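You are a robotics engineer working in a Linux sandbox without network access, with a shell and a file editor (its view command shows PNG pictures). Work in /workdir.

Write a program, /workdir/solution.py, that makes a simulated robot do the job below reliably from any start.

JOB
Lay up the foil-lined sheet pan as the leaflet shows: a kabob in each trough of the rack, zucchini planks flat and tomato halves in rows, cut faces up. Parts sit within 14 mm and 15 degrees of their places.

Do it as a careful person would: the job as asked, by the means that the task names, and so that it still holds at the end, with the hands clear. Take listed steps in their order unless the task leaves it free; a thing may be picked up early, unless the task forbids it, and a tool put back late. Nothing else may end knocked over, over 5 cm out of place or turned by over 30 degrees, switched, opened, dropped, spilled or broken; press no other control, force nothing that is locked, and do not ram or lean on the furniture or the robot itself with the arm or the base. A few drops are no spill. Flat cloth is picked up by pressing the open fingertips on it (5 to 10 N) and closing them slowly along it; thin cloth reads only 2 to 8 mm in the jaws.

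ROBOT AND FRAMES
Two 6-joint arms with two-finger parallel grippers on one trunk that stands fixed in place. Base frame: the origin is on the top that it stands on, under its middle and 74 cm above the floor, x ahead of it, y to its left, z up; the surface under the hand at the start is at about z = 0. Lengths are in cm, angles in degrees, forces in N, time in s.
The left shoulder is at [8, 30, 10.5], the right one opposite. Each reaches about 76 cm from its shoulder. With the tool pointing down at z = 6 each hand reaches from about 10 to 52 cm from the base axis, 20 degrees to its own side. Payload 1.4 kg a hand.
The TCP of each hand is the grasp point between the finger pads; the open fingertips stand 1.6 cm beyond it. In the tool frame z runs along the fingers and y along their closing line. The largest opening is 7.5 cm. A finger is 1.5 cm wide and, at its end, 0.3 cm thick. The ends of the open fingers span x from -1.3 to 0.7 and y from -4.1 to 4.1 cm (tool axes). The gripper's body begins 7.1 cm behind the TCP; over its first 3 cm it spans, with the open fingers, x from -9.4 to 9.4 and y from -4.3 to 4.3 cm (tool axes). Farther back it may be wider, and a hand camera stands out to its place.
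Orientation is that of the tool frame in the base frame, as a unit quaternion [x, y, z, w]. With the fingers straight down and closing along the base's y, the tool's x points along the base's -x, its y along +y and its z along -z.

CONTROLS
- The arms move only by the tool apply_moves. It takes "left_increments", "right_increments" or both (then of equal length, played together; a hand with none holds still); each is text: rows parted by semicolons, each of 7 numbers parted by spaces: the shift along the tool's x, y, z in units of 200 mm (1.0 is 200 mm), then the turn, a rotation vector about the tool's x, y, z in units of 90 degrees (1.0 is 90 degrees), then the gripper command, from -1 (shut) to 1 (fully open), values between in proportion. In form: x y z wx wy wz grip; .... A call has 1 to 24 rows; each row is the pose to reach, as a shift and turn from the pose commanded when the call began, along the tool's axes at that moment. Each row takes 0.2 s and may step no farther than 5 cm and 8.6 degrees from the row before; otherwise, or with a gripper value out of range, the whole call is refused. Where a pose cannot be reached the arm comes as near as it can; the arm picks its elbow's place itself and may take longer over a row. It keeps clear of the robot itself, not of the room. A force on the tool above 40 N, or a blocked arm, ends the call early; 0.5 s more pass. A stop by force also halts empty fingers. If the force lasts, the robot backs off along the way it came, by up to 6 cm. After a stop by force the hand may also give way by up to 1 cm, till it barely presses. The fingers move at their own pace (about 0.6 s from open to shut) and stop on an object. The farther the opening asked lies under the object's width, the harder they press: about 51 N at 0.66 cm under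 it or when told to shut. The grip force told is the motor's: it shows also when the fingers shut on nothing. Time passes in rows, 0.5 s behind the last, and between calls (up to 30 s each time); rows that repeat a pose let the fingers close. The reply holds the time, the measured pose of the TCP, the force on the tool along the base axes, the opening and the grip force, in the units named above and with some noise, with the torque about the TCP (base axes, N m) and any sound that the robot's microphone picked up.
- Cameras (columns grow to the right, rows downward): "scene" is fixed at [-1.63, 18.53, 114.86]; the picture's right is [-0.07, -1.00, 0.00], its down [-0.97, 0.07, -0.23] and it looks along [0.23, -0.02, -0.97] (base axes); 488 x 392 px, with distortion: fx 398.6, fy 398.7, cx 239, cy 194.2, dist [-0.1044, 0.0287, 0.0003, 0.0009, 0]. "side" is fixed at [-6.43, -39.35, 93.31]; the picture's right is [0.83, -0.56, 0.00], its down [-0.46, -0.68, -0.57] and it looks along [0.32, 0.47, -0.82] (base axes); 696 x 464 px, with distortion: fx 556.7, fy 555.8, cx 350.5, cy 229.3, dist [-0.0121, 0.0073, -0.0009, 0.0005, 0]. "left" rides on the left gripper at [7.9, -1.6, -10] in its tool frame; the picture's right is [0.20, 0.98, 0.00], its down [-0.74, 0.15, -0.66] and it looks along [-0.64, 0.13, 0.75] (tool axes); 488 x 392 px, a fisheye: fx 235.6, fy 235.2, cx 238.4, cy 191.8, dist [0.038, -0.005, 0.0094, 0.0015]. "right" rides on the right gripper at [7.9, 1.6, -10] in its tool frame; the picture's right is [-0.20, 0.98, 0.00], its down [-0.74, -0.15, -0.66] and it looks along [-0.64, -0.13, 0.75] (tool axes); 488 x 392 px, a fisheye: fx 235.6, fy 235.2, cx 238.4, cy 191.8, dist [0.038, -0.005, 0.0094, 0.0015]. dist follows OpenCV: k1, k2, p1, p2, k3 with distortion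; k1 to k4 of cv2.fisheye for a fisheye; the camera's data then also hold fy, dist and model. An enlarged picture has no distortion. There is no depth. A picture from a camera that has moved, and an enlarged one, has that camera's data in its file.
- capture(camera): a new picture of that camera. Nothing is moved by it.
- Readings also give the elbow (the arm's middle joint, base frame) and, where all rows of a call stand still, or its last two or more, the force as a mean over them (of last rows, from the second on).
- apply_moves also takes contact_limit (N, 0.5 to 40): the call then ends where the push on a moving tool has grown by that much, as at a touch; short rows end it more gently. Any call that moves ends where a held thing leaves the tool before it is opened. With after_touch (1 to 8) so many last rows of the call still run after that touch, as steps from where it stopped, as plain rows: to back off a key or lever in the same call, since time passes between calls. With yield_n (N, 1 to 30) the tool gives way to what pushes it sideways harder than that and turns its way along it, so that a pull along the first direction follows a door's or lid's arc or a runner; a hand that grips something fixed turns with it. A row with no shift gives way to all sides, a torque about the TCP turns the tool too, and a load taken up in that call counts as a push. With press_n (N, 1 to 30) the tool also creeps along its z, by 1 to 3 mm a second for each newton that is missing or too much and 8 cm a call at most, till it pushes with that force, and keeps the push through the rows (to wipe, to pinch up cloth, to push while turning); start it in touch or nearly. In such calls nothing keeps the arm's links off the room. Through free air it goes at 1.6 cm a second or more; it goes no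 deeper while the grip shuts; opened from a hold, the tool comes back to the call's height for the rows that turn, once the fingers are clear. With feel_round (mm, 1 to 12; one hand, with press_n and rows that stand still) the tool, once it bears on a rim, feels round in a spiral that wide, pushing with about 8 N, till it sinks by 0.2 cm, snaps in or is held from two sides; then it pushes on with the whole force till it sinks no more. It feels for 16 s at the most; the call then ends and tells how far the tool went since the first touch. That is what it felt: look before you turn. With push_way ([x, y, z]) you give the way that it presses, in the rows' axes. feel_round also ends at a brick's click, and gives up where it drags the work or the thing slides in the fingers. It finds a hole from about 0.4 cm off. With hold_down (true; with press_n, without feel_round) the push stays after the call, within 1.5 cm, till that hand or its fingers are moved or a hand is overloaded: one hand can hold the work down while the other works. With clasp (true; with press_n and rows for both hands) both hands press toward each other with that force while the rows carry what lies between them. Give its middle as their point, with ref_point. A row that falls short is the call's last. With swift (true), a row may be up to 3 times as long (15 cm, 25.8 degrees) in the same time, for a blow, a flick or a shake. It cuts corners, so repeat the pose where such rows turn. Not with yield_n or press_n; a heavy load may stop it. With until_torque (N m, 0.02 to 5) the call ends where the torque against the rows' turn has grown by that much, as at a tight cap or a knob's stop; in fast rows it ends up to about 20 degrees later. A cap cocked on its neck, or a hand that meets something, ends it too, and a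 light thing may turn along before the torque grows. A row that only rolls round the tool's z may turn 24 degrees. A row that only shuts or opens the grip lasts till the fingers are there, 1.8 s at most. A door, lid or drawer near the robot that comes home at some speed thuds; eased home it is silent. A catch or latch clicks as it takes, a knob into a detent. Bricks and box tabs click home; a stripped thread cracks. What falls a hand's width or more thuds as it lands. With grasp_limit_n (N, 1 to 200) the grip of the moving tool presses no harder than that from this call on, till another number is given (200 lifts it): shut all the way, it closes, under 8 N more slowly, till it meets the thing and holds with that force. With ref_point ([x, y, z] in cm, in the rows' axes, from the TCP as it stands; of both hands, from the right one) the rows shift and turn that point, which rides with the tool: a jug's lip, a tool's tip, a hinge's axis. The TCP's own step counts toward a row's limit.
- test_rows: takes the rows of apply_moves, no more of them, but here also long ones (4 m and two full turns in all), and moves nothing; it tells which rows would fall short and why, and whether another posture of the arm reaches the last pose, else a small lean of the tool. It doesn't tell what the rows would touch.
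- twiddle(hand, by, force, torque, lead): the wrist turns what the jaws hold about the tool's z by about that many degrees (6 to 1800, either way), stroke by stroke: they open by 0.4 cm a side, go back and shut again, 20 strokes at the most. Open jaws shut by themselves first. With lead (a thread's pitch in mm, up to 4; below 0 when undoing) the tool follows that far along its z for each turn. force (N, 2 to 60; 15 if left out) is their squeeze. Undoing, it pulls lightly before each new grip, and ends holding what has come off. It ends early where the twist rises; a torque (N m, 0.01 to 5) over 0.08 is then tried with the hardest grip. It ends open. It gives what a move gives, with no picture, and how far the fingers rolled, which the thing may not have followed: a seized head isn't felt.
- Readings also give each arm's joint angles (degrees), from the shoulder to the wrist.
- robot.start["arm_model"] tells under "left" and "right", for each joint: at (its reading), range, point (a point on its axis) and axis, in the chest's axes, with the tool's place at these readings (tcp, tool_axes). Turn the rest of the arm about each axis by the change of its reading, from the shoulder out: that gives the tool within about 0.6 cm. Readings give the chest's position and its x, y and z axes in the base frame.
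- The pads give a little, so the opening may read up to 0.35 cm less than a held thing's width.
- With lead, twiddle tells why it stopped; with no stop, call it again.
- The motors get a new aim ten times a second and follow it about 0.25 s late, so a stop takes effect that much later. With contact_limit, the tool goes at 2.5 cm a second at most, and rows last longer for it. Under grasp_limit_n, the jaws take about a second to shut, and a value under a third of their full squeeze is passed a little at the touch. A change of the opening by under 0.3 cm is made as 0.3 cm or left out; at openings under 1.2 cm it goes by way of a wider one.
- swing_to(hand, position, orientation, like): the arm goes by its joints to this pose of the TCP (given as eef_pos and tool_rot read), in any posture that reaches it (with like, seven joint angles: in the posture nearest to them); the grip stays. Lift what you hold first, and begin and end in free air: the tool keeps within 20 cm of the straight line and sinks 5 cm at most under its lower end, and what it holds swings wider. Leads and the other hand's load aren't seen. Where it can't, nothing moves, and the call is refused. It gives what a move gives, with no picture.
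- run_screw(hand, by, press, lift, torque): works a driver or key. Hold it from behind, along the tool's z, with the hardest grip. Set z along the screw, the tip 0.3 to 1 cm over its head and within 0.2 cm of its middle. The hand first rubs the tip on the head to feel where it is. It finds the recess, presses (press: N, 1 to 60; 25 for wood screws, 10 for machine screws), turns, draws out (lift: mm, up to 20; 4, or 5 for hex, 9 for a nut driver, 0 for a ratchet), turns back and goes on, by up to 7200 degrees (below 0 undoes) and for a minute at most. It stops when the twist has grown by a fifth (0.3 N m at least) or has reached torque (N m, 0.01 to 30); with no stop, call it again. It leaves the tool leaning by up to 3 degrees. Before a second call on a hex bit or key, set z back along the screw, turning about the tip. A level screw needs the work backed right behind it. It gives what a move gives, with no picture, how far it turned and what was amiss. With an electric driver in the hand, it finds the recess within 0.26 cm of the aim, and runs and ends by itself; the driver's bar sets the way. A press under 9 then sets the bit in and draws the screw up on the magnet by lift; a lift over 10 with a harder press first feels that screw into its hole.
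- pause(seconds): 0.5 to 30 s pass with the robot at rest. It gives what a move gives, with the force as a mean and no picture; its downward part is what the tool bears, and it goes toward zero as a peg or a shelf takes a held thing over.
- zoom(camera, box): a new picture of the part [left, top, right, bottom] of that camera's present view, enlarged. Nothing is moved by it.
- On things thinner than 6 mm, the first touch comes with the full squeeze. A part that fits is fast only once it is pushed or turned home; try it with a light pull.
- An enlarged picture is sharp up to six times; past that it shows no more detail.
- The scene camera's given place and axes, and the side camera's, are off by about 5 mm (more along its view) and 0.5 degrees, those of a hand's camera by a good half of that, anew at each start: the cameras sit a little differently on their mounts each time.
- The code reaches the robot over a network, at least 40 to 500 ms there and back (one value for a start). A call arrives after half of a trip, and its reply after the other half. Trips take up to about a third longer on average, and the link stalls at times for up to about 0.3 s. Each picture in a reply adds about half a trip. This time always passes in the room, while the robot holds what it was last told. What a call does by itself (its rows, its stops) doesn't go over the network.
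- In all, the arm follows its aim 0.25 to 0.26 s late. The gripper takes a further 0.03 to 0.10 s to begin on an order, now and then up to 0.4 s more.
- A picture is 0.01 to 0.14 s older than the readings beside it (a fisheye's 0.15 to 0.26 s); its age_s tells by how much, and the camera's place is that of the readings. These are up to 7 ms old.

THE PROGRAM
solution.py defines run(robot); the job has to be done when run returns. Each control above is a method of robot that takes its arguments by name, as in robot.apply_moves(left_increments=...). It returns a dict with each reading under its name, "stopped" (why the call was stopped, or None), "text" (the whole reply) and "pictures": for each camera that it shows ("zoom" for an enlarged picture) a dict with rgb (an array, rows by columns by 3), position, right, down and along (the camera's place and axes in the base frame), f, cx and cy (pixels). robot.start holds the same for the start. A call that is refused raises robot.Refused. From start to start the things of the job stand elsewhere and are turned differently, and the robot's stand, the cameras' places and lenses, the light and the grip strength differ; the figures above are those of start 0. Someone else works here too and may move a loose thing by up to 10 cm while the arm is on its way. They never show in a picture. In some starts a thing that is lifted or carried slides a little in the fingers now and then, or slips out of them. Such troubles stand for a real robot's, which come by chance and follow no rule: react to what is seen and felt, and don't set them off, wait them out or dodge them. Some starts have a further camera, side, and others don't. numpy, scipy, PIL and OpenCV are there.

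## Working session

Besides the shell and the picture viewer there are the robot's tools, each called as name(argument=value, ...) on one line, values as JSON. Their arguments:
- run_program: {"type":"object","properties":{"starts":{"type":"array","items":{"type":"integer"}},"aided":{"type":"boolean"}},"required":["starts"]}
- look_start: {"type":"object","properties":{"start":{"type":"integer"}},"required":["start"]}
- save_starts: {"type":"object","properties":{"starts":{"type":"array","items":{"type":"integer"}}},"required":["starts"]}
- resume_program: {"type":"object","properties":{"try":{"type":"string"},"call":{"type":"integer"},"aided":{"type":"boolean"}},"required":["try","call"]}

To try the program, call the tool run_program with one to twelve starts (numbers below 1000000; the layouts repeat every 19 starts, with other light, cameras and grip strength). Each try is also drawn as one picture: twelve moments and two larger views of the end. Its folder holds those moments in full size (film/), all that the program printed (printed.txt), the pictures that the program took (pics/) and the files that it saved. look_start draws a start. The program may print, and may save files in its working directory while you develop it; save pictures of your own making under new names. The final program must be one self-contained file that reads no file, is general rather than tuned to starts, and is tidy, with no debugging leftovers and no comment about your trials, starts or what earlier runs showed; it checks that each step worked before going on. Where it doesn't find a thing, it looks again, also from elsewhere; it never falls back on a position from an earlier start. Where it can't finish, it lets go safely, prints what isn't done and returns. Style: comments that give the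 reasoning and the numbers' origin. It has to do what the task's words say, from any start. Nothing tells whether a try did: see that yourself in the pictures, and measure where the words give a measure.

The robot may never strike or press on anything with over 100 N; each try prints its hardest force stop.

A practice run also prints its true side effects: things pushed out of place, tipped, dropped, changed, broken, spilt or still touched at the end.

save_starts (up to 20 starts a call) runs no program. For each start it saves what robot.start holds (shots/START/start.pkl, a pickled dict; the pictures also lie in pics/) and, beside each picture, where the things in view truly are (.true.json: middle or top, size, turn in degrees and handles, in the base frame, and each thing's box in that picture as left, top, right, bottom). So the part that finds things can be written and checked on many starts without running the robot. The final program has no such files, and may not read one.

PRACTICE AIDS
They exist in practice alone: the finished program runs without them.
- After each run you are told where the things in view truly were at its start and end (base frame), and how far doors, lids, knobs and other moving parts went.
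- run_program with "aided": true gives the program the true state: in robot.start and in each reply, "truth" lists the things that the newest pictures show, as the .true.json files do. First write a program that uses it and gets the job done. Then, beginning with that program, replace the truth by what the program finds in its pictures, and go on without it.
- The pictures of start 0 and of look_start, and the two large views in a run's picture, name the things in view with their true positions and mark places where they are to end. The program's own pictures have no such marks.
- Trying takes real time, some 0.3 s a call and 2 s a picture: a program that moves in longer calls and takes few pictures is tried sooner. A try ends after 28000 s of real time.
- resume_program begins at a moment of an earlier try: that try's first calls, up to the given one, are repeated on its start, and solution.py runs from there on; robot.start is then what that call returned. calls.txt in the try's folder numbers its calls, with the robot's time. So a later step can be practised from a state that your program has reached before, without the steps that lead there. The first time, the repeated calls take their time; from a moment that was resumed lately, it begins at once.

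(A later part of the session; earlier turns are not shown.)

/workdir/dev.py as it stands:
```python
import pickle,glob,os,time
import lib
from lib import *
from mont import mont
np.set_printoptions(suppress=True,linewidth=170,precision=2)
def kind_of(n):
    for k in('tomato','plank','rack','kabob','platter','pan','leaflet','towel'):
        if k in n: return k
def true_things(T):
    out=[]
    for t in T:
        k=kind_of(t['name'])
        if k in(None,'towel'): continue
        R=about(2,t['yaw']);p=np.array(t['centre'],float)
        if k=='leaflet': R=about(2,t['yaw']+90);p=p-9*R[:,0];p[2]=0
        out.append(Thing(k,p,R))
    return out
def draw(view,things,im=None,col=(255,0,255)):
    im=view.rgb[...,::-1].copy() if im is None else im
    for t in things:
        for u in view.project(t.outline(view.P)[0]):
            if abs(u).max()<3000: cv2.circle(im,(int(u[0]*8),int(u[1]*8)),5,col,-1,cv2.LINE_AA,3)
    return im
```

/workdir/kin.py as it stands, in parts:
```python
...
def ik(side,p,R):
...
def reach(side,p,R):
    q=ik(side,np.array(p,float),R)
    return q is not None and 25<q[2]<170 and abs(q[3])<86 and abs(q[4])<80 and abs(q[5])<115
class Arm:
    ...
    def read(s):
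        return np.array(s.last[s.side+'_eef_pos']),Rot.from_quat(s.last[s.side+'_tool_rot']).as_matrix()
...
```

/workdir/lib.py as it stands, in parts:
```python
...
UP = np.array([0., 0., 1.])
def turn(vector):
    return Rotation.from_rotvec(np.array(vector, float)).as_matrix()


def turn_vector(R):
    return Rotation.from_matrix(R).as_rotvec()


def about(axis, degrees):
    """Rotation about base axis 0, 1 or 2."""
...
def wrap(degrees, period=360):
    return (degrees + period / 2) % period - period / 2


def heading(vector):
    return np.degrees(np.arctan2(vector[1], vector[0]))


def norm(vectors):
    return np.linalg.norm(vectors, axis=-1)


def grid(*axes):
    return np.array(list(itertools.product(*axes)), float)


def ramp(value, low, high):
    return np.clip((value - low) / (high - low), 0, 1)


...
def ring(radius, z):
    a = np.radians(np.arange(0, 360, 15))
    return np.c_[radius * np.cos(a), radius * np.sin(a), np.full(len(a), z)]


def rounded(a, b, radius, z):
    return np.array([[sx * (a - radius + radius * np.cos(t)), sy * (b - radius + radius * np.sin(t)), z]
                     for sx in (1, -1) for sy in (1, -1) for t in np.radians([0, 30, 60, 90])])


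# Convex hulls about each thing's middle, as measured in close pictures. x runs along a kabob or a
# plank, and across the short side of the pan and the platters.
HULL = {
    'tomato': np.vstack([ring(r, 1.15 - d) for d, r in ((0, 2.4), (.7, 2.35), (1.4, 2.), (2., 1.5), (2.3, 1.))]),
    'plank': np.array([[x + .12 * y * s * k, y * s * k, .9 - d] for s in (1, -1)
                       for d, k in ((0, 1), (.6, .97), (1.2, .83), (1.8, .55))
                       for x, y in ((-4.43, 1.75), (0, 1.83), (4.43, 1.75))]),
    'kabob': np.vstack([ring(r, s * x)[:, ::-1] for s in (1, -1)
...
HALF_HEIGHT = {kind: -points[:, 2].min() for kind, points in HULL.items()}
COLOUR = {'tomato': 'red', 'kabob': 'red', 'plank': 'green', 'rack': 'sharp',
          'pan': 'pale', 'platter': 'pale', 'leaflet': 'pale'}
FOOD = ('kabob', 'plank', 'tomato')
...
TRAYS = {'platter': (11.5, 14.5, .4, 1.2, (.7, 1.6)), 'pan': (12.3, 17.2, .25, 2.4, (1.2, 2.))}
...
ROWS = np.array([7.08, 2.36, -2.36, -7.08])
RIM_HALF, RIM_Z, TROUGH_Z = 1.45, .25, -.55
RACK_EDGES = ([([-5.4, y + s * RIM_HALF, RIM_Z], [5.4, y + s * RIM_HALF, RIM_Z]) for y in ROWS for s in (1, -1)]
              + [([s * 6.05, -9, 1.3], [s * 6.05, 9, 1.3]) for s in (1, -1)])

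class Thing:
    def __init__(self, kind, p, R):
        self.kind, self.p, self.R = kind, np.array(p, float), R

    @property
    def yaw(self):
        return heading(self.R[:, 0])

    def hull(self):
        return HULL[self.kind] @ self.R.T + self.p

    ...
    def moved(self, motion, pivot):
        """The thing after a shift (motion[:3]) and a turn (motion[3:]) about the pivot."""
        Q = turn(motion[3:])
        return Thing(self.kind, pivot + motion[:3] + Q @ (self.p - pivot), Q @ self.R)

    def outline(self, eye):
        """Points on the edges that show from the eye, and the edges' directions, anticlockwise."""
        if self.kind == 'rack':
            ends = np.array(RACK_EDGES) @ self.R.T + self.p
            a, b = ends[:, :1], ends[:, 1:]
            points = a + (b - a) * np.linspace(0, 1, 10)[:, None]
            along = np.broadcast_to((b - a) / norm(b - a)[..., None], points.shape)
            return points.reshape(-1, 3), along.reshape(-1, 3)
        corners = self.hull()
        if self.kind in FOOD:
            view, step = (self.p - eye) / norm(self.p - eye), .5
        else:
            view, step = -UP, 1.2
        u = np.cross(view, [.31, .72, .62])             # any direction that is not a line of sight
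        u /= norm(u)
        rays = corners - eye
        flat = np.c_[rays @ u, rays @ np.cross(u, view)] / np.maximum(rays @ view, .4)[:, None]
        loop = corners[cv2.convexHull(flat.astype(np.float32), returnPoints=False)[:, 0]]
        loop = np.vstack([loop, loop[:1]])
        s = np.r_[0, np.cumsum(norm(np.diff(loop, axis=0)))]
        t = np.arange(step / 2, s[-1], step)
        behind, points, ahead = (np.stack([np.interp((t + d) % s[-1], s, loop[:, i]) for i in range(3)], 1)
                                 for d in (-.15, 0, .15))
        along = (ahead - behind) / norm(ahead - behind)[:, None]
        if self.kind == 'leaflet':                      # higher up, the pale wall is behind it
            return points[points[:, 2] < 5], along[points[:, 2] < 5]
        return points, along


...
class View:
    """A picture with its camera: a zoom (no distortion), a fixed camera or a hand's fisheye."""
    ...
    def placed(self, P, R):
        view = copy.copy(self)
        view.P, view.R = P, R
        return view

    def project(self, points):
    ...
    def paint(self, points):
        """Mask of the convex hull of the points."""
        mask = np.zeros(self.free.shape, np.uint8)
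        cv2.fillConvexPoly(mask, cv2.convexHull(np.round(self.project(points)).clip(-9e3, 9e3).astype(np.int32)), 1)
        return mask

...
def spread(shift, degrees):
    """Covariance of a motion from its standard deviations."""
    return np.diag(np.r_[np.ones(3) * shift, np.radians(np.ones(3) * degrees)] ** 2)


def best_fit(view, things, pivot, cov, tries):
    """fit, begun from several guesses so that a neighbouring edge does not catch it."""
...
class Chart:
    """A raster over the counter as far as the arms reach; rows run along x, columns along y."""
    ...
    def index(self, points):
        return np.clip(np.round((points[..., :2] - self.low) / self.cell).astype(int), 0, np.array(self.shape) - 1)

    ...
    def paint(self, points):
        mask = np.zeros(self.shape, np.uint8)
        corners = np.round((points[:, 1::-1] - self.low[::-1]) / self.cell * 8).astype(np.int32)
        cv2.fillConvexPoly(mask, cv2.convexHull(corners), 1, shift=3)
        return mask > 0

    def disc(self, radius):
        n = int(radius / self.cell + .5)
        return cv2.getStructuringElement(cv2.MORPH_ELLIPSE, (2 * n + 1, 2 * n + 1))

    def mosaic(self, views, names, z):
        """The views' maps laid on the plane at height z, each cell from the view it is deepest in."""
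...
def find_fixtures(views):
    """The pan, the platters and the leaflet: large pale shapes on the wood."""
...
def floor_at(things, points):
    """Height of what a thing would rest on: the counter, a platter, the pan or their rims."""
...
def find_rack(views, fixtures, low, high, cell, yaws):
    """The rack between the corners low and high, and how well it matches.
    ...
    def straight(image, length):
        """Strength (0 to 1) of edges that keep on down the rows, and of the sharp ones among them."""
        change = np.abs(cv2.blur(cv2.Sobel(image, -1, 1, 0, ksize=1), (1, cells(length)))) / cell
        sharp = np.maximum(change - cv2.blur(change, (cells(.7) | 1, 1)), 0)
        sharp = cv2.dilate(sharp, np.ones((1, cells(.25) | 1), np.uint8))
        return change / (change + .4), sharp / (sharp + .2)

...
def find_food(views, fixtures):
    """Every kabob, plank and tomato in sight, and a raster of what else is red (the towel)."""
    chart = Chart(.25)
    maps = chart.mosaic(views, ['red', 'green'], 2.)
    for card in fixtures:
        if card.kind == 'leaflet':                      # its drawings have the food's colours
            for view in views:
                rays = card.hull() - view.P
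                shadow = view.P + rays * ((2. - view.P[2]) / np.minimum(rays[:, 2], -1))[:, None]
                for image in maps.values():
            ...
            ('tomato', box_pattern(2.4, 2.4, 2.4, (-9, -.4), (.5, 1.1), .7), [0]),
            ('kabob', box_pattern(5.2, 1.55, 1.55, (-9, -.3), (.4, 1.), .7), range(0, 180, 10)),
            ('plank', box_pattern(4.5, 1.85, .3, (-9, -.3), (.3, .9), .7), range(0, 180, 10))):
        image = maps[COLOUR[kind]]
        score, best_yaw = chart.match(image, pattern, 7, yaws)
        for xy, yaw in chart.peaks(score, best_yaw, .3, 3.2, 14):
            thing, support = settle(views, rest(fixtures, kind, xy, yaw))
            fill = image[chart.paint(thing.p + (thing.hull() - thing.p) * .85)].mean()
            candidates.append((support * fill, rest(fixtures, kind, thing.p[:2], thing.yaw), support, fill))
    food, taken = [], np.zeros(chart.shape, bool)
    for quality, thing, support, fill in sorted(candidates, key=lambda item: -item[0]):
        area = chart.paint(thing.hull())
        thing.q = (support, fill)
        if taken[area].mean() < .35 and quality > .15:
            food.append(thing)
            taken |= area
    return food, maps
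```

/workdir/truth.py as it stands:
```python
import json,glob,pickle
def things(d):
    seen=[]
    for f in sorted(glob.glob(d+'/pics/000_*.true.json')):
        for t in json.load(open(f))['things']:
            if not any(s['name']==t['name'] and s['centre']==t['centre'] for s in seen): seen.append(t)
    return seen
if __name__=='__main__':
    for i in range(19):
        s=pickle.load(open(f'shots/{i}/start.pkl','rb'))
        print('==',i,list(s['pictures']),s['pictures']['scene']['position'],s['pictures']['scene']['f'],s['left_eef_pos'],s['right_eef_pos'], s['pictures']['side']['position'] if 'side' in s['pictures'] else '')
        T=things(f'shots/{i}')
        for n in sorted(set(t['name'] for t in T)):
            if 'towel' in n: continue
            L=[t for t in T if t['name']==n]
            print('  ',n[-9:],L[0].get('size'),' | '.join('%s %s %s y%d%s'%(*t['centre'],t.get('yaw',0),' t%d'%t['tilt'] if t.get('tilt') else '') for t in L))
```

View /workdir/v/a.png

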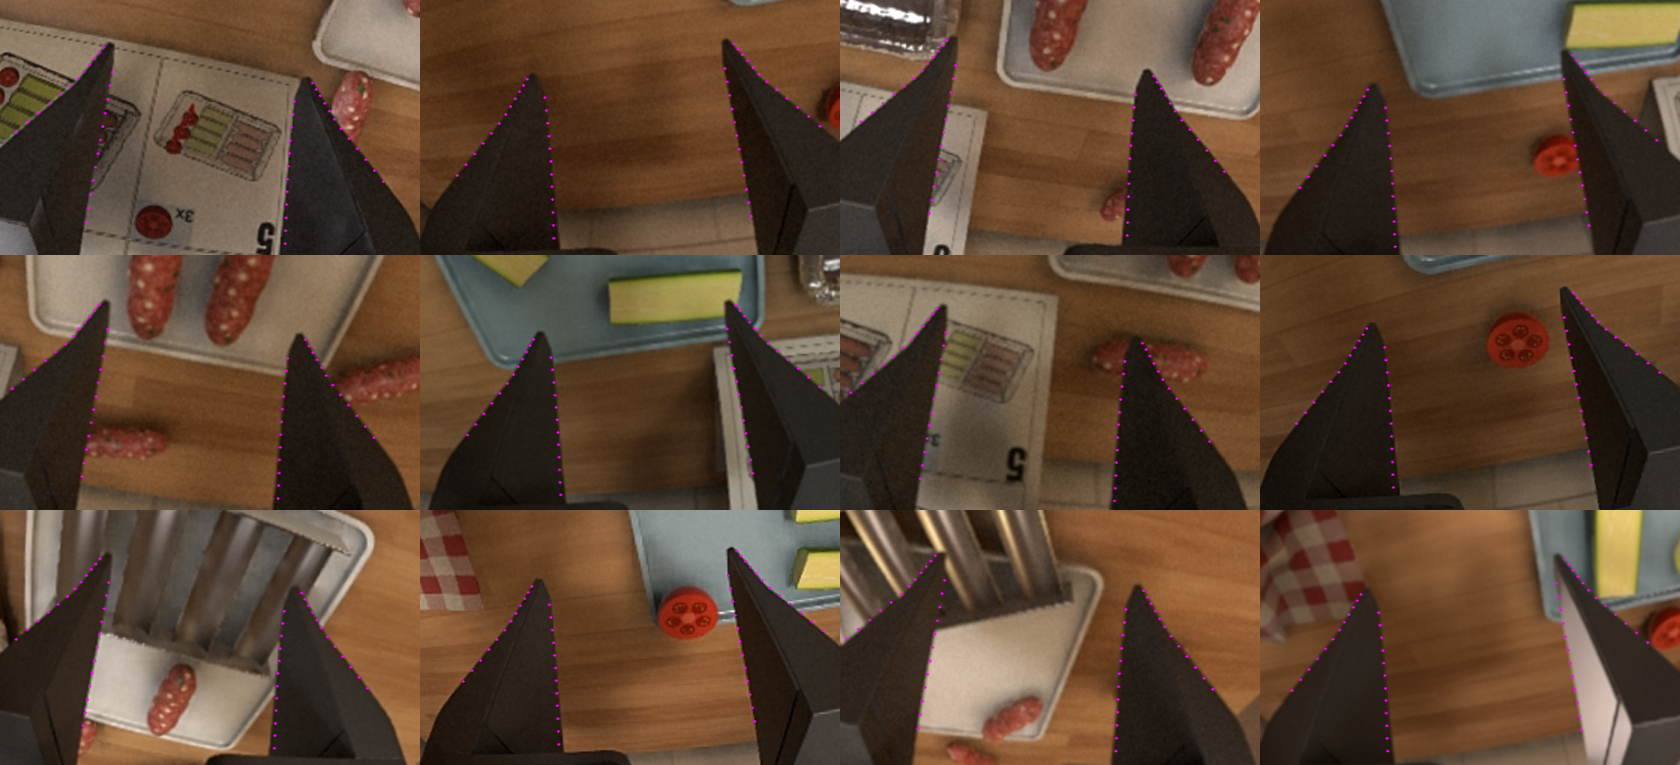

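```bash
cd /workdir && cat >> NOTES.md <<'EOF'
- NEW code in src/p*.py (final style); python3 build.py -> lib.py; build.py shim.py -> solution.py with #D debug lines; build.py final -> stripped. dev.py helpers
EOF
python3 - <<'EOF'
s=open('src/p1_things.py').read()
a=s.index("RACK_EDGES = ");b=s.index("class Thing")
s=s[:a]+'''
# A finger's two edges as its hand's camera sees them, from the tip up, with the jaws wide open
# (tool axes; averaged over many pictures).
FINGER_EDGES = np.array([[[-.37, 3.75, 1.54], [-1.49, 3.75, .34], [-2.43, 3.75, -.96], [-3.15, 3.75, -2.36]],
                         [[.53, 4.11, 1.54], [.53, 4.31, .34], [.53, 4.56, -.96], [.53, 5.13, -2.36]]])

# Things that are found by straight edges: the ends of each edge, and the points to look at per edge.
LINES = {
    'rack': (np.array([[[-5.4, y + s * RIM_HALF, RIM_Z], [5.4, y + s * RIM_HALF, RIM_Z]] for y in ROWS for s in (1, -1)]
                      + [[[s * 6.05, -9.4, 1.3], [s * 6.05, 9.4, 1.3]] for s in (1, -1)]), 10),
    'fingers': (np.array([edge[i:i + 2] * [1, s, 1] for edge in FINGER_EDGES for i in range(3) for s in (1, -1)]), 4),
}


'''+s[b:]
s=s.replace("""        if self.kind == 'rack':
            ends = np.array(RACK_EDGES) @ self.R.T + self.p
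            a, b = ends[:, :1], ends[:, 1:]
            points = a + (b - a) * np.linspace(0, 1, 10)[:, None]
""","""        if self.kind in LINES:
            ends, count = LINES[self.kind]
            a, b = np.split(ends @ self.R.T + self.p, 2, axis=1)
            points = a + (b - a) * (np.arange(count)[:, None] + .5) / count
""").replace("'rack': 'sharp',","'rack': 'sharp', 'fingers': 'sharp',")
open('src/p1_things.py','w').write(s)

s=open('src/p3_survey.py').read()
a=s.index("    food, taken = []");
s=s[:a]+'''    food, taken = [], np.zeros(chart.shape, bool)
    for quality, thing in sorted(candidates, key=lambda item: -item[0]):
        area = chart.paint(thing.hull())
        # Food rates 0.6 to 0.9, the towel's red checks 0.25 at most.
        if quality > .36 and taken[area].mean() < .4:
            thing.q = quality                                                                  #D
            food.append(thing)
            taken |= area
    for pan in fixtures:
        if pan.kind == 'pan':                           # the foil mirrors what lies on it
            taken |= chart.paint(pan.hull())
    red = (maps['red'] > .6) & ~cv2.dilate(taken.astype(np.uint8), chart.disc(.8)).astype(bool)
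    red = cv2.morphologyEx(red.astype(np.uint8), cv2.MORPH_OPEN, chart.disc(.5))
    count, labels, stats, _ = cv2.connectedComponentsWithStats(cv2.morphologyEx(red, cv2.MORPH_CLOSE, chart.disc(2)))
    large = [i for i in range(1, count) if stats[i, cv2.CC_STAT_AREA] * chart.cell ** 2 > 60]
    return food, chart.points(0)[np.isin(labels, large)]

'''
s=s.replace("candidates.append((support * fill, rest(fixtures, kind, thing.p[:2], thing.yaw), support, fill))","candidates.append((support * fill, rest(fixtures, kind, thing.p[:2], thing.yaw)))")
s=s.replace("and a raster of what else is red (the towel).","and the points that the red-checked towel covers.")
open('src/p3_survey.py','w').write(s)
EOF
cat > src/p4_arm.py <<'EOF'

# ---------------------------------------------------------------- the arms

# Measures of an arm, from robot.start["arm_model"]: the foot's axis, the links from the shoulder
# out, the TCP's offset from the roll axis, and the elbow's reading when the arm is straight.
FOOT_AXIS = {'left': np.array([6., 30., 10.5]), 'right': np.array([6., -30., 10.5])}
SHOULDER, UPPER, FORE, WRIST, HAND, TCP_OFFSET, STRAIGHT = 2., 26.4, 25.22, 7.39, 16.65, 4.39, 13.77
DOWN = np.diag([-1., 1., -1.])
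OPEN, TIP = 7.5, 1.6


def tool_axes(yaw, tilt=0, lean=0):
    """The tool pointing down, its camera behind it as seen along yaw. Tilt swings the fingers
    forward, lean swings them to the side."""
    return about(2, yaw) @ about(1, -tilt) @ about(0, lean) @ DOWN


def tool_angles(R):
    return Rotation.from_matrix(R @ DOWN).as_euler('ZYX', degrees=True) * [1, -1, 1]


def posture(side, p, R):
    """For a tool pose: the six joint angles, and a point on each joint's axis with its direction.

    A pose that is too far away gives the straight arm.
    """
    wrist = p - HAND * R[:, 2] - TCP_OFFSET * R[:, 0]
    x, y, z = wrist - FOOT_AXIS[side]
    azimuth = heading((x, y))
    plane = about(2, azimuth)
    local = plane.T @ R
    pitch = np.arctan2(local[0, 2], local[2, 2]) % (2 * np.pi)
    r, h = np.hypot(x, y) - SHOULDER - WRIST * np.sin(pitch), z - WRIST * np.cos(pitch)
    bend = np.arccos(np.clip((r * r + h * h - UPPER ** 2 - FORE ** 2) / (2 * UPPER * FORE), -1, 1))
    lift = np.arctan2(r, h) - np.arctan2(FORE * np.sin(bend), UPPER + FORE * np.cos(bend))
    level = np.array([np.cos(pitch), 0, -np.sin(pitch)])
    roll = np.arctan2(level @ -local[:, 1], level @ local[:, 0])
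    angles = np.degrees([lift, bend, pitch - lift - bend, np.arcsin(np.clip(local[1, 2], -1, 1)), roll])
    a = np.array([np.pi / 2, lift, lift + bend, pitch - np.pi / 2])
    links = np.c_[np.sin(a), np.zeros(4), np.cos(a)] @ plane.T
    points = FOOT_AXIS[side] + np.cumsum(links[:3] * [[SHOULDER], [UPPER], [FORE]], 0)
    return (np.r_[azimuth, angles + [0, STRAIGHT, -STRAIGHT, 0, 0]],
            np.vstack([FOOT_AXIS[side], points, wrist, wrist]),
            np.array([UP, plane[:, 1], plane[:, 1], plane[:, 1], links[3], R[:, 2]]))


# The joints' ranges less about 4 degrees; the elbow also keeps from straightening.
JOINT_LOW, JOINT_HIGH = np.array([-144, -80, 21, -85, -82, -114]), np.array([144, 112, 168, 85, 82, 114])


def error_basis(side, p, R):
    """How the tool's true pose departs from its reading, per unit of each likely cause.

    The causes: an offset at each joint, a sag at four of them in step with the hand's weight, a
    shift of the camera on its mount, and a shift and turn of the scene camera's frame.
    """
    _, points, axes = posture(side, p, R)
    joints = np.c_[np.cross(axes, p - points), axes]
    weight = (np.cross(p - 12 * R[:, 2] - 4 * R[:, 0] - points, -UP) * axes).sum(1) / 30
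    frame = np.c_[np.cross(np.eye(3), p - [35, 0, 0]), np.eye(3)]
    return np.vstack([joints, (joints * weight[:, None])[1:5], np.c_[R.T, np.zeros((3, 3))], np.eye(6)[:3], frame]).T


CAUSE_SIZES = np.r_[np.radians([1, 1, 1, 2, 2, 2, .7, .7, .7, .7]), .3, .3, .3, .8, .8, .3, np.radians([.3, .3, .5])]
UNEXPLAINED = spread(.17, .6)       # what those causes leave over from one posture to the next


def finger_points(opening):
    """Points on both fingers (tool axes). Each level: z, x from and to, thickness."""
    levels = ((1.6, -.2, .7, .33), (.8, -.9, .7, .46), (0, -1.6, .7, .6), (-1.1, -2.4, .7, .85),
              (-2.5, -3.1, .7, 1.4), (-3.9, -3.7, .8, 1.9), (-5.3, -4.8, .9, 2.5))
    return np.array([[x, s * (opening / 2 + y), z] for z, low, high, thick in levels
                     for x in np.linspace(low, high, 4) for y in (0, thick) for s in (1, -1)])


# The gripper's body, its camera and the wrist's motors (tool axes).
BODY = np.vstack([grid((-9.4, -7, -4.4, -2, .7), (-4.8, -2.4, 0, 2.4, 4.8), (-6.6, -10)),
                  grid((3.5, 6.5, 9.4), (-3.4, 0, 3.4), (-8.3, -12)),
                  grid((-8.4, -4.4, -.4), (-4, 0, 4), (-14, -18))])


class Stopped(Exception):
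    """A move ended early: the hand met something, or lost what it held."""


class Hand:
    """One arm. Poses given to it and told by it are true ones, not readings."""

    def __init__(self, robot, side):
        self.robot, self.side = robot, side
        self.grip = 1.
        self.take(robot.start)
        self.information, self.evidence = np.diag(CAUSE_SIZES ** -2), np.zeros(len(CAUSE_SIZES))
        self.causes = np.zeros(len(CAUSE_SIZES))
        self.last_look = self.p, self.R, np.zeros(6)
        self.finger_shifts = []

    def take(self, reply):
        self.p = np.array(reply[self.side + '_eef_pos'], float)
        self.R = Rotation.from_quat(reply[self.side + '_tool_rot']).as_matrix()
        self.width = reply[self.side + '_grip_width']
        self.reply = reply                                                                     #D

    def error(self, p, R):
        """True pose less reading. Near the last look, what that look left unexplained counts too."""
        seen_p, seen_R, rest = self.last_look
        near = np.exp(-(norm(p - seen_p) / 15) ** 2 - ((R - seen_R) ** 2).sum() / .8)
        return error_basis(self.side, p, R) @ self.causes + near * rest

    def finger_shift(self):
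        """Where the fingers are from where the camera's given mount would have them."""
        return np.median(self.finger_shifts, 0) if self.finger_shifts else np.zeros(3)

    def pose(self):
        error = self.error(self.p, self.R)
        R = turn(error[3:]) @ self.R
        return self.p + error[:3] + R @ self.finger_shift(), R

    def reading_for(self, p, R, rounds=2):
        p = p - R @ self.finger_shift()
        read_p, read_R = p, R
        for _ in range(rounds):
            error = self.error(read_p, read_R)
            read_p, read_R = p - error[:3], turn(-error[3:]) @ R
        return read_p, read_R

    def strain(self, p, R):
        """A cost for coming near the joints' limits; infinite if the pose is out of reach."""
        angles = posture(self.side, *self.reading_for(p, R, 1))[0]
        room = np.minimum(angles - JOINT_LOW, JOINT_HIGH - angles)
        return np.inf if room.min() < 0 else (np.maximum(1 - room / [10, 10, 25, 6, 10, 10], 0) ** 2).sum()

    def rows(self, readings):
        return '; '.join(' '.join(f'{value:.5f}' for value in
                                  (*((p - self.p) @ self.R / 20), *(turn_vector(self.R.T @ R) / (np.pi / 2)), self.grip))
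                         for p, R in readings)

    def send(self, readings, **options):
        reply = self.robot.apply_moves(**{self.side + '_increments': self.rows(readings)}, **options)
        self.take(reply)
        if reply['stopped']:
            raise Stopped(reply['stopped'])

    def follow(self, poses, step=3.5, **options):
        """Moves through the poses, `step` cm or 1.8 times as many degrees a row.

        Rows count from the last command, which the soft arm misses by a little. Counting them
        from the reading instead carries that miss over, so that it cancels.
        """
        goals = [self.reading_for(p, R) for p, R in poses]
        while goals:
            readings, (p, R) = [], (self.p, self.R)
            while goals and len(readings) < 23:
                shift, swing = goals[0][0] - p, turn_vector(R.T @ goals[0][1])
                count = np.ceil(max(norm(shift) / step, np.degrees(norm(swing)) / (1.8 * step), 1e-6))
                p, R = p + shift / count, R @ turn(swing / count)
                readings.append((p, R))
                if count == 1:
                    goals.pop(0)
            self.send(readings + readings[-1:], **options)

    def arrive(self, p, R, within, step=3.5, **options):
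        """Moves straight to the pose, and again while the joints' friction leaves it short."""
        for _ in range(3):
            self.follow([(p, R)], step, **options)
            if norm(self.pose()[0] - p) < within:
                break

    def open(self, opening):
        self.grip = float(np.clip(2 * opening / OPEN - 1, -1, 1))
        self.send([(self.p, self.R)])

    def shut(self, force):
        self.grip = -1.
        for _ in range(4):                              # a light grip closes slowly
            before = self.width
            self.send([(self.p, self.R)] * 3, grasp_limit_n=force)
            if before - self.width < .1:
                break

    def picture(self):
        """The hand camera's view in the tool's own frame, with the gripper masked out."""
        view = View(self.robot.capture(camera=self.side)['pictures'][self.side])
        view = view.placed((view.P - self.p) @ self.R, self.R.T @ view.R)
        if self.grip == 1 and len(self.finger_shifts) < 9:
            self.finger_shifts.append(best_fit(view, [Thing('fingers', np.zeros(3), np.eye(3))],
                                               np.zeros(3), spread(.3, .2), 4)[0][:3])
        fingers = finger_points(self.width) + self.finger_shift()
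        rows, columns = np.indices(view.free.shape)
        hidden = (view.paint(fingers[::2]) | view.paint(fingers[1::2])
                  | view.paint(grid((.8, -5), np.linspace(-5, 5, 5), (-5.6, -13)))
                  | (np.hypot(rows - view.c[1], columns - view.c[0]) > 272))       # the lens's dark corners
        view.free = 1 - cv2.dilate(hidden, np.ones((3, 3), np.uint8)).astype(np.float32)
        return view

    def in_room(self, view):
        """A view from picture(), placed where the camera is believed to be."""
        p, R = self.pose()
        return view.placed(p + R @ (view.P - self.finger_shift()), R @ view.R)

    def locate(self, view, things):
        """Corrects the hand's pose by where it sees the things, and learns from the correction."""
        basis = error_basis(self.side, self.p, self.R)
        cov = basis @ np.linalg.solve(self.information, basis.T) + UNEXPLAINED
        self.last_look = self.p, self.R, np.zeros(6)
        expected, p = basis @ self.causes, self.pose()[0]
        view = self.in_room(view)
        near = [thing for thing in things if norm(thing.p - view.P) < 48 and thing.kind != 'leaflet'
                and view.support(thing)[1] > .08]
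        if not near:
            return False
        motion, seen, score = best_fit(view, near, p, cov, 12 if cov[:3, :3].trace() > .5 else 4)
        dbg_locate(self, view, near, motion, p, score, cov)                                    #D
        if score < 4:                                   # about a dozen outline points that agree
            return False
        # Things that seem moved one way mean a hand that is off the other way.
        blur = np.linalg.inv(np.eye(6) + seen @ UNEXPLAINED)
        self.information += basis.T @ blur @ seen @ basis
        self.evidence += basis.T @ blur @ (seen @ expected - (seen + np.linalg.inv(cov)) @ motion)
        self.causes = np.linalg.solve(self.information, self.evidence)
        self.last_look = self.p, self.R, expected - motion - basis @ self.causes
        return True

EOF
cat > src/p5_plan.py <<'EOF'

# ---------------------------------------------------------------- planning

class Relief:
    """How high everything on the counter stands, for keeping the hand clear of it."""

    def __init__(self, things, towel):
        self.chart = chart = Chart(.2)
        points = chart.points(0)
        z = floor_at(things, points)
        for thing in things:
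            x, y, _ = np.moveaxis(thing.local(points), -1, 0)
            if thing.kind == 'leaflet':
                z[(x > 0) & (np.abs(y) < 21)] = np.minimum(x * 1.75 + .5, 27)[(x > 0) & (np.abs(y) < 21)]
                z[x > 20.5] = 99                        # it stands with its back to the wall
            elif thing.kind == 'rack':
                inside = (np.abs(x) < 6.2) & (np.abs(y) < 9.4)
                z[inside & (np.abs(y[..., None] - ROWS).min(-1) < RIM_HALF)] = thing.p[2] + RIM_Z
                z[inside & (np.abs(x) > 5.9)] = thing.p[2] + 1.3
        for thing in things:
            if thing.kind in FOOD:
                area = chart.paint(thing.hull())
                z[area] = np.maximum(z[area], thing.hull()[:, 2].max())
        cloth = np.zeros(chart.shape, np.uint8)
        cloth[tuple(chart.index(towel).T)] = 1
        z = np.maximum(z, 5 * cv2.dilate(cloth, chart.disc(.8)))
        # The robot's own feet and mast, and the wall to its right, which is 63 cm away or more.
        for foot in FOOT_AXIS.values():
            z[norm(points[..., :2] - foot[:2]) < 5.5] = 15
        z[norm(points) < 5] = 40
        z[points[..., 1] < min([-62] + [thing.p[1] - 13 for thing in things if thing.kind in FOOD])] = 99
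        self.heights = {margin: cv2.dilate(z.astype(np.float32), chart.disc(margin)) for margin in (.2, .5, 1.3)}

    def clearance(self, points, margin):
        """How far the points are above all that lies within the margin of them."""
        return (points[:, 2] - self.heights[margin][tuple(self.chart.index(points).T)]).min()

    def body_clearance(self, side, p, R):
        elbow, forearm, wrist = posture(side, p, R)[1][2:5]
        links = np.array([(elbow + forearm) / 2, forearm, wrist])[:, None] + ring(4, -3)[::4]
        return self.clearance(np.vstack([BODY @ R.T + p, links.reshape(-1, 3)]), 1.3)


# Per kind: the width between the pads, the height above the middle at which they bear (the widest
# part), how far the fingertips may reach past that (best first), and the gaps to try beside it.
GRIPS = {'rack': (2.9, RIM_Z, (1., .7), (.6,)),
         'kabob': (3.1, 0., (.9, .6, .3), (1., .6, .3)),
         'plank': (3.7, .6, (1., .75, .5), (1., .6, .3)),
         'tomato': (4.8, .8, (1.2, .9, .6), (.9, .6, .3))}
RELEASE_GAP = .25
HOVER = 3.5         # the fingertips then clear any food that lies on the counter or a platter


class Grasp:
    """A pose of one hand round a thing. `style` is what must be the same where it is put down."""

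    def __init__(self, hand, style, p, R, opening, cost):
        self.hand, self.style, self.p, self.R, self.opening, self.cost = hand, style, p, R, opening, cost


def grasps(hand, thing, relief, release=False, styles=None):
    """The cheapest grasp of each style for taking the thing, or for letting it go there.

    Upright is best; tilting and leaning the tool lengthens the reach. A kabob is round, so it may
    be put down with another lean than it was taken with; a tomato may be taken from any side.
    """
    width, level, depths, gaps = GRIPS[thing.kind]
    yaws = range(0, 360, 15) if thing.kind == 'tomato' else (thing.yaw, thing.yaw + 180)
    leans = {'kabob': (0, -8, 8, -15, 15, -22, 22, -28, 28, -33, 33), 'plank': (0, -7, 7, -14, 14, -20, 20)}
    # The rack is held by one of its two inner troughs.
    sideways = (ROWS[1], ROWS[2]) if thing.kind == 'rack' else (0,)
    fingers = {gap: finger_points(width + 2 * gap) for gap in ((RELEASE_GAP,) if release else gaps)}
    best = {}
    for yaw, tilt, lean, aside in itertools.product(yaws, (0, -10, 10, 18, 25, 31, 36, 40),
                                                    leans.get(thing.kind, (0,)), sideways):
        kinds = [(tilt, 0 if thing.kind == 'kabob' else lean, aside, depth) for depth in depths]
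        if styles is not None and not any(style in styles for style in kinds):
            continue
        R = tool_axes(yaw, tilt, lean)
        centre = thing.p + level * UP + aside * R[:, 1] - .1 * R[:, 0]
        if norm(centre - FOOT_AXIS[hand.side]) > 70:
            continue
        base = hand.strain(centre, R)
        if base == np.inf or hand.strain(centre + (HOVER + 1) * UP, R) == np.inf:
            continue
        base += (tilt / 30) ** 2 + (lean / 14) ** 2
        for style, depth in zip(kinds, depths):
            p = centre - (TIP - depth) * R[:, 2]
            body = relief.body_clearance(hand.side, p, R)
            if body < .4:
                continue
            for gap, points in fingers.items():
                points = points @ R.T + p
                tight, roomy = relief.clearance(points, .2), relief.clearance(points, .5)
                cost = (base + 1.5 * (depths[0] - depth) + (0 if release else 1.5 * (gaps[0] - gap) ** 2)
                        + 2 * max(.35 - tight, 0) + .6 * ramp(-roomy, 0, .5) + .5 * max(1.5 - body, 0))
                if tight > .08 and (style not in best or cost < best[style].cost):
                    best[style] = Grasp(hand, style, p, R, width + 2 * gap, cost)
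    return best


def lifted(thing):
    """The thing as it is let go: just above its seat, so that it is never pressed on it."""
    return Thing(thing.kind, thing.p + (.3 if thing.kind == 'kabob' else .15) * UP, thing.R)


def pairings(takes, puts):
    return [(takes[style].cost + puts[style].cost, takes[style], puts[style]) for style in takes if style in puts]


def free_spots(things, relief, thing, near):
    """Places on flat ground where the thing would have room all round, the nearest first."""
    ground = [other for other in things if other is not thing]
    spots = grid(np.arange(14, 50, 2.5), np.arange(-40, 56, 2.5))
    round_it = rounded(*(HULL[thing.kind][:, :2].max(0) + .4), 1, 0)
    round_it = np.vstack([(round_it + np.roll(round_it, 1, 0)) / 2, round_it]) * np.array([.3, .65, 1])[:, None, None]
    for xy in spots[np.argsort(norm(spots - near[:2]))]:
        for yaw in (0,) if thing.kind == 'tomato' else (90, 0, 45, 135):
            spot = rest(ground, thing.kind, xy, yaw)
            below = round_it.reshape(-1, 3) @ spot.R.T + spot.p - HALF_HEIGHT[thing.kind] * UP
            if below[0, 2] < .45 and relief.clearance(below, 1.3) > -.05:
                yield spot


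def plans(hands, things, relief, thing, place):
    """Ways to move the thing towards its place: (cost, take, put, where it then lies), best first.

    What no hand can take and put in one go, or only awkwardly, is first set down within easy
    reach of the hand that suits its place. With no place given, it is just put out of the way.
    """
    takes = {hand: grasps(hand, thing, relief) for hand in hands}
    found, finisher = [], None
    if place is not None:
        puts = {hand: grasps(hand, lifted(place), relief, True) for hand in hands}
        found = [(*pair, place) for hand in hands for pair in pairings(takes[hand], puts[hand])]
        finisher = min(hands, key=lambda hand: min([put.cost for put in puts[hand].values()], default=99))
    cheapest = min([take.cost for hand in hands for take in takes[hand].values()], default=np.inf)
    if cheapest < np.inf and min([plan[0] for plan in found], default=99) > cheapest + 2:
        near = thing.p
        if finisher:
            near = FOOT_AXIS[finisher.side] + 26 * (thing.p - FOOT_AXIS[finisher.side]) / norm(thing.p - FOOT_AXIS[finisher.side])
            easy = sorted(puts[finisher], key=lambda style: puts[finisher][style].cost)[:3]
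        good = {hand: sorted(takes[hand], key=lambda style: takes[hand][style].cost)[:4] for hand in hands}
        relays = []
        for spot in itertools.islice(free_spots(things, relief, thing, near), 150):
            onward = 0
            if finisher:
                again = pairings(grasps(finisher, spot, relief, False, easy), puts[finisher])
                onward = 1.2 + min([pair[0] for pair in again], default=np.inf)
            if onward < np.inf and norm(spot.p - thing.p) > 3:
                relays += [(cost + onward, take, put, spot) for hand in hands if good[hand]
                           for cost, take, put in pairings(takes[hand], grasps(hand, lifted(spot), relief, True, good[hand]))]
            if len(relays) > 30:
                break
        found += relays
    return sorted(found, key=lambda plan: plan[0])


def route(hand, start, goal, relief, load, margin):
    """Poses from start to goal, as low as will keep `load` (points in tool axes) `margin` above all.

    The hand swings round its arm's foot, which keeps the wrist within its range. If the leaflet or
    a wall is in the way, it draws in first.
    """
    foot = FOOT_AXIS[hand.side]

    def polar(p, R):
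        azimuth = heading(p - foot)
        yaw, tilt, lean = tool_angles(R)
        return np.array([azimuth, norm((p - foot)[:2]), p[2], wrap(yaw - azimuth), tilt, lean])

    def pose(azimuth, radius, z, yaw, tilt, lean):
        return np.r_[foot[:2] + radius * about(2, azimuth)[:2, 0], z], tool_axes(azimuth + yaw, tilt, lean)

    a, b = polar(*start), polar(*goal)
    top = max(a[2], b[2])
    for z, radius in sorted(itertools.product(top + np.array([0, 1, 2, 3.5, 5, 8]), (None, 38, 30, 24, 19)),
                            key=lambda option: option[0] + (0 if option[1] is None else 2 + (38 - option[1]) / 8)):
        high = [np.r_[end[:2], z, end[3:]] for end in (a, b)]
        if radius:
            # The tool may tilt less where it is drawn in, and the arm can rise only when it is.
            high = [np.r_[end[0], min(radius, end[1]), z, end[3], end[4:] * min(1, radius / end[1]) ** 2] for end in (a, b)]
        stops, poses = [a, *high, b], []
        for i, (first, second) in enumerate(zip(stops, stops[1:])):
            change = np.abs(second - first)
            count = int(max(np.hypot(np.radians(change[0]) * max(first[1], second[1]), norm(change[1:3])) / 1.7,
                            (abs(second[0] + second[3] - first[0] - first[3]) + norm(change[4:])) / 3.2) + .99)
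            # Straight up from the start and down to the goal, nothing new can be in the way.
            poses += [(*pose(*(first + (second - first) * k / count)), i != 1 and change[1] < .01)
                      for k in range(1, count + 1)]
        ends = min(relief.clearance(load @ R.T + p, 1.3) for p, R in (start, goal))
        if all(upright or (relief.clearance(load @ R.T + p, 1.3) > (margin if p[2] >= z - .01 else min(margin, ends) - .01)
                           and relief.body_clearance(hand.side, p, R) > 1) for p, R, upright in poses) \
                and all(hand.strain(p, R) < np.inf for p, R, _ in poses[2:-2:2]):
            return [(p, R) for p, R, _ in poses[:-1]] + [goal]
    return None

EOF
cat > src/p6_job.py <<'EOF'

# ---------------------------------------------------------------- the job

# The leaflet's steps in its order. Places are in the pan's frame (x away from the robot, y to the
# left), measured off its drawing "from above"; the kabobs' places are the rack's troughs.
STEPS = ('rack', 'kabob', 'plank', 'tomato')
PLACES = {'rack': [(0, 8.3)],
          'plank': [(x, -3.65) for x in (7.25, 2.42, -2.42, -7.25)],
          'tomato': [(x, -11.8) for x in (6.5, 0, -6.5)]}
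COUNT = {'rack': 1, 'kabob': 4, 'plank': 4, 'tomato': 3}
# Soft food dents from 7 N; 4.5 N on each pad holds several times its weight. The rack is steel.
FORCE = {'rack': 25, 'kabob': 4.5, 'plank': 4.5, 'tomato': 4.5}
# Where the arms wait (azimuth outwards, radius): behind the work, or else spread to either side.
PARKS = ((122, 24), (20, 36), (75, 19))


class Job:
    def __init__(self, robot):
        self.robot = robot
        self.hands = [Hand(robot, side) for side in ('left', 'right')]
        self.scene = View(robot.start['pictures']['scene'])
        self.things, self.towel = [], np.zeros((0, 3))

    def all(self, kind):
        return [thing for thing in self.things if thing.kind == kind]

    def relief(self, without=None):
        return Relief([thing for thing in self.things if thing is not without], self.towel)

    # ---- looking from above

    def zoom(self, centre, half):
        """An enlarged scene picture of the counter round the centre."""
        uv = self.scene.project(np.c_[grid((-1, 1), (-1, 1)) * half + centre, np.full(4, 2.)])
        frame = np.array(self.scene.free.shape[::-1])
        size = frame * min((np.ptp(uv, axis=0) / frame).max(), 1)
        corner = np.clip((uv.min(0) + uv.max(0) - size) / 2, 0, frame - size)
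        box = [int(value) for value in (*corner, *(corner + size))]
        return View(self.robot.zoom(camera='scene', box=box)['pictures']['zoom'])

    def survey(self):
        """Finds everything afresh. If an arm hides something, the arms move and it looks again."""
        food = []
        for number, park in enumerate(PARKS):
            for hand in self.hands:
                self.park(hand, *park)
            views = [self.zoom((x, y), (24, 28)) for x in (14, 52) for y in (-36, 6, 48)]
            if not number:
                fixtures = find_fixtures(views)
                fixtures += self.survey_rack(views, fixtures)
            seen, towel = find_food(views, fixtures)
            if not number:
                self.towel = towel
            food += [thing for thing in seen if all(norm(thing.p - other.p) > 2 for other in food)]
            self.things = fixtures + food
            dbg_survey(self, views)                                                            #D
            if all(len(self.all(kind)) >= COUNT[kind] for kind in STEPS):
                break

    def survey_rack(self, views, fixtures):
        rack, _ = find_rack(views, fixtures, (0, -22), (62, 74), .2, range(0, 180, 3))
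        close = [self.zoom(rack.p[:2], (16, 16))]
        rack, match = find_rack(close, fixtures, rack.p[:2] - 17, rack.p[:2] + 17, .08, rack.yaw + np.arange(-4, 4.1, .8))
        log('rack match', match)                                                               #D
        return [rack] if match > 1 else []

    # ---- moving

    def travel(self, hand, p, R, relief, load=None):
        """Through the air to the pose; with a load it goes low and slowly."""
        points = finger_points(hand.width)
        points, margin = (points, 2.) if load is None else (np.vstack([points, load.hull()]), 1.)
        poses = route(hand, hand.pose(), (p, R), relief, points, margin)
        if poses is None:
            raise Stopped('no clear way')
        hand.follow(poses[1:-1:2] + poses[-1:] if load is None else poses, 3.8 if load is None else 2.2)

    def park(self, hand, azimuth, radius):
        azimuth *= 1 if hand.side == 'left' else -1
        p = np.r_[FOOT_AXIS[hand.side][:2] + radius * about(2, azimuth)[:2, 0], 13]
        if norm(hand.pose()[0] - p) > 3:
            self.travel(hand, p, tool_axes(azimuth), self.relief())

    def calibrate(self, hand):
        """Looks at the platter and the pan from a few sides, to learn the arm's errors."""
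        relief, foot = self.relief(), FOOT_AXIS[hand.side]
        platter = min(self.all('platter') or self.all('pan'), key=lambda thing: norm(thing.p - foot))
        between = (platter.p + self.all('pan')[0].p) / 2
        for centre, yaw, tilt in ((platter.p, 0, 0), (platter.p, 70, 10), (between, 0, 20), (between, -70, 0)):
            away = (centre - foot)[:2]
            p = np.r_[foot[:2] + away * np.clip(norm(away), 24, 38) / norm(away), 10]
            self.travel(hand, p, tool_axes(heading(away) + yaw, tilt), relief)
            hand.locate(hand.picture(), self.things)
        self.park(hand, *PARKS[0])

    def take(self, thing, grasp, relief):
        """Picks the thing up. Returns its pose in the tool's frame."""
        hand, kind = grasp.hand, thing.kind
        hand.open(grasp.opening)
        self.travel(hand, grasp.p + HOVER * UP, grasp.R, self.relief())
        view = hand.picture()
        hand.locate(view, self.things)
        view = hand.in_room(view)
        slack = spread([.2, .2, .1], [1, 1, 1.5]) if kind == 'rack' else spread([.5, .5, .15], [1.5, 1.5, 5])
        motion = best_fit(view, [thing], thing.p, slack, 4)[0]
        seen = thing.moved(motion, thing.p)
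        support = view.support(seen)[0]
        dbg_seen(hand, view, seen, motion, support)                                            #D
        if support < .5:
            raise Stopped(f'the {kind} is no longer where it was')
        swing = about(2, 0 if kind == 'tomato' else np.degrees(motion[5]))
        p, R = seen.p + swing @ (grasp.p - thing.p), swing @ grasp.R
        hand.arrive(p + (HOVER - 1) * UP, R, .2, 1.5)
        hand.arrive(p + .7 * UP, R, .2, 1., contact_limit=TOUCH)
        dbg_force(hand, p + .7 * UP)                                                           #D
        hand.arrive(p, R, .12, .5, contact_limit=TOUCH)
        dbg_force(hand, p)                                                                     #D
        hand.shut(FORCE[kind])
        log('shut', hand.width, hand.reply[hand.side + '_gripper_force'])                      #D
        if abs(hand.width - GRIPS[kind][0] + .1) > .7:
            raise Stopped(f'the jaws did not close on the {kind}')
        p, R = hand.pose()
        held = Thing(kind, (seen.p - p) @ R, R.T @ seen.R)
        held.p[1] = -grasp.style[2]                     # the jaws centre it
        hand.follow([(p + HOVER * UP, R)], 1.2)
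        return self.inspect(hand, held)[0]

    def inspect(self, hand, held):
        """How the thing lies in the fingers now, and the view with the thing masked out."""
        view = hand.picture()
        guess = Thing(held.kind, held.p + hand.finger_shift(), held.R)
        slack = spread([.3, .15, .2], [3, 3, 1]) if held.kind == 'rack' else spread([.5, .12, .3], [5, 8, 3])
        motion = best_fit(view, [guess], hand.finger_shift() + [0, 0, .7], slack, 6)[0]
        seen = guess.moved(motion, hand.finger_shift() + [0, 0, .7])
        support = view.support(seen)[0]
        dbg_seen(hand, view, seen, motion, support)                                            #D
        view.free = view.free * (1 - cv2.dilate(view.paint(seen.hull()), np.ones((7, 7), np.uint8)))
        if support > .4:
            held = Thing(held.kind, seen.p - hand.finger_shift(), seen.R)
        return held, view

    def put(self, thing, held, grasp, place, relief):
        """Carries the held thing to the place and lets it go there."""
        hand = grasp.hand

        def release_pose():
            yaw = 0 if held.kind == 'tomato' else wrap(place.yaw - heading(grasp.R @ held.R[:, 0]), 180)
            R = about(2, yaw) @ grasp.R
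            p = lifted(place).p - R @ held.p
            p[2] += lifted(place).hull()[:, 2].min() - (held.hull() @ R.T + p)[:, 2].min()
            return p, R

        p, R = release_pose()
        self.travel(hand, p + HOVER * UP, R, relief, held)
        held, view = self.inspect(hand, held)
        hand.locate(view, [other for other in self.things if other is not thing])
        p, R = release_pose()
        hand.arrive(p + (HOVER - .5) * UP, R, .2, 1.5)
        hand.arrive(p + .7 * UP, R, .2, 1., contact_limit=TOUCH)
        dbg_force(hand, p + .7 * UP)                                                           #D
        hand.arrive(p, R, .12, .5, contact_limit=TOUCH)
        dbg_force(hand, p)                                                                     #D
        hand.open(hand.width + 2 * RELEASE_GAP + .2)
        log('opened', hand.width)                                                              #D
        self.things = [other for other in self.things if other is not thing] + [place]
        self.back_off(hand)

    def back_off(self, hand):
        p, R = hand.pose()
        hand.follow([(p + (HOVER + 1) * UP, R)], 1.2)

    # ---- deciding

    def places(self, kind):
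        pan = self.all('pan')[0]
        ground = [thing for thing in self.things if thing.kind in TRAYS]
        if kind == 'kabob':
            rack = self.all('rack')[0]
            spots = sorted((rack.p + y * rack.R[:, 1] for y in ROWS), key=lambda p: -p[0])
            return [rest(ground + [rack], kind, p[:2], rack.yaw) for p in spots]
        return [rest(ground, kind, (pan.p + pan.R @ [x, y, 0])[:2], pan.yaw + 90) for x, y in PLACES[kind]]

    def fits(self, thing, place):
        shift, degrees = (.7, 4) if thing.kind == 'rack' else (.9, 9)
        return (norm((thing.p - place.p)[:2]) < shift
                and (thing.kind == 'tomato' or abs(wrap(thing.yaw - place.yaw, 180)) < degrees))

    def next_move(self):
        for kind in STEPS:
            places, loose = self.places(kind), self.all(kind)
            empty = [place for place in places if not any(self.fits(thing, place) for thing in loose)]
            loose = [thing for thing in loose if not any(self.fits(thing, place) for place in places)]
            if not empty:
                continue
            options = []
            for thing in loose:
                place = min(empty, key=lambda place: norm(place.p - thing.p))
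                if norm(place.p - thing.p) > 7:
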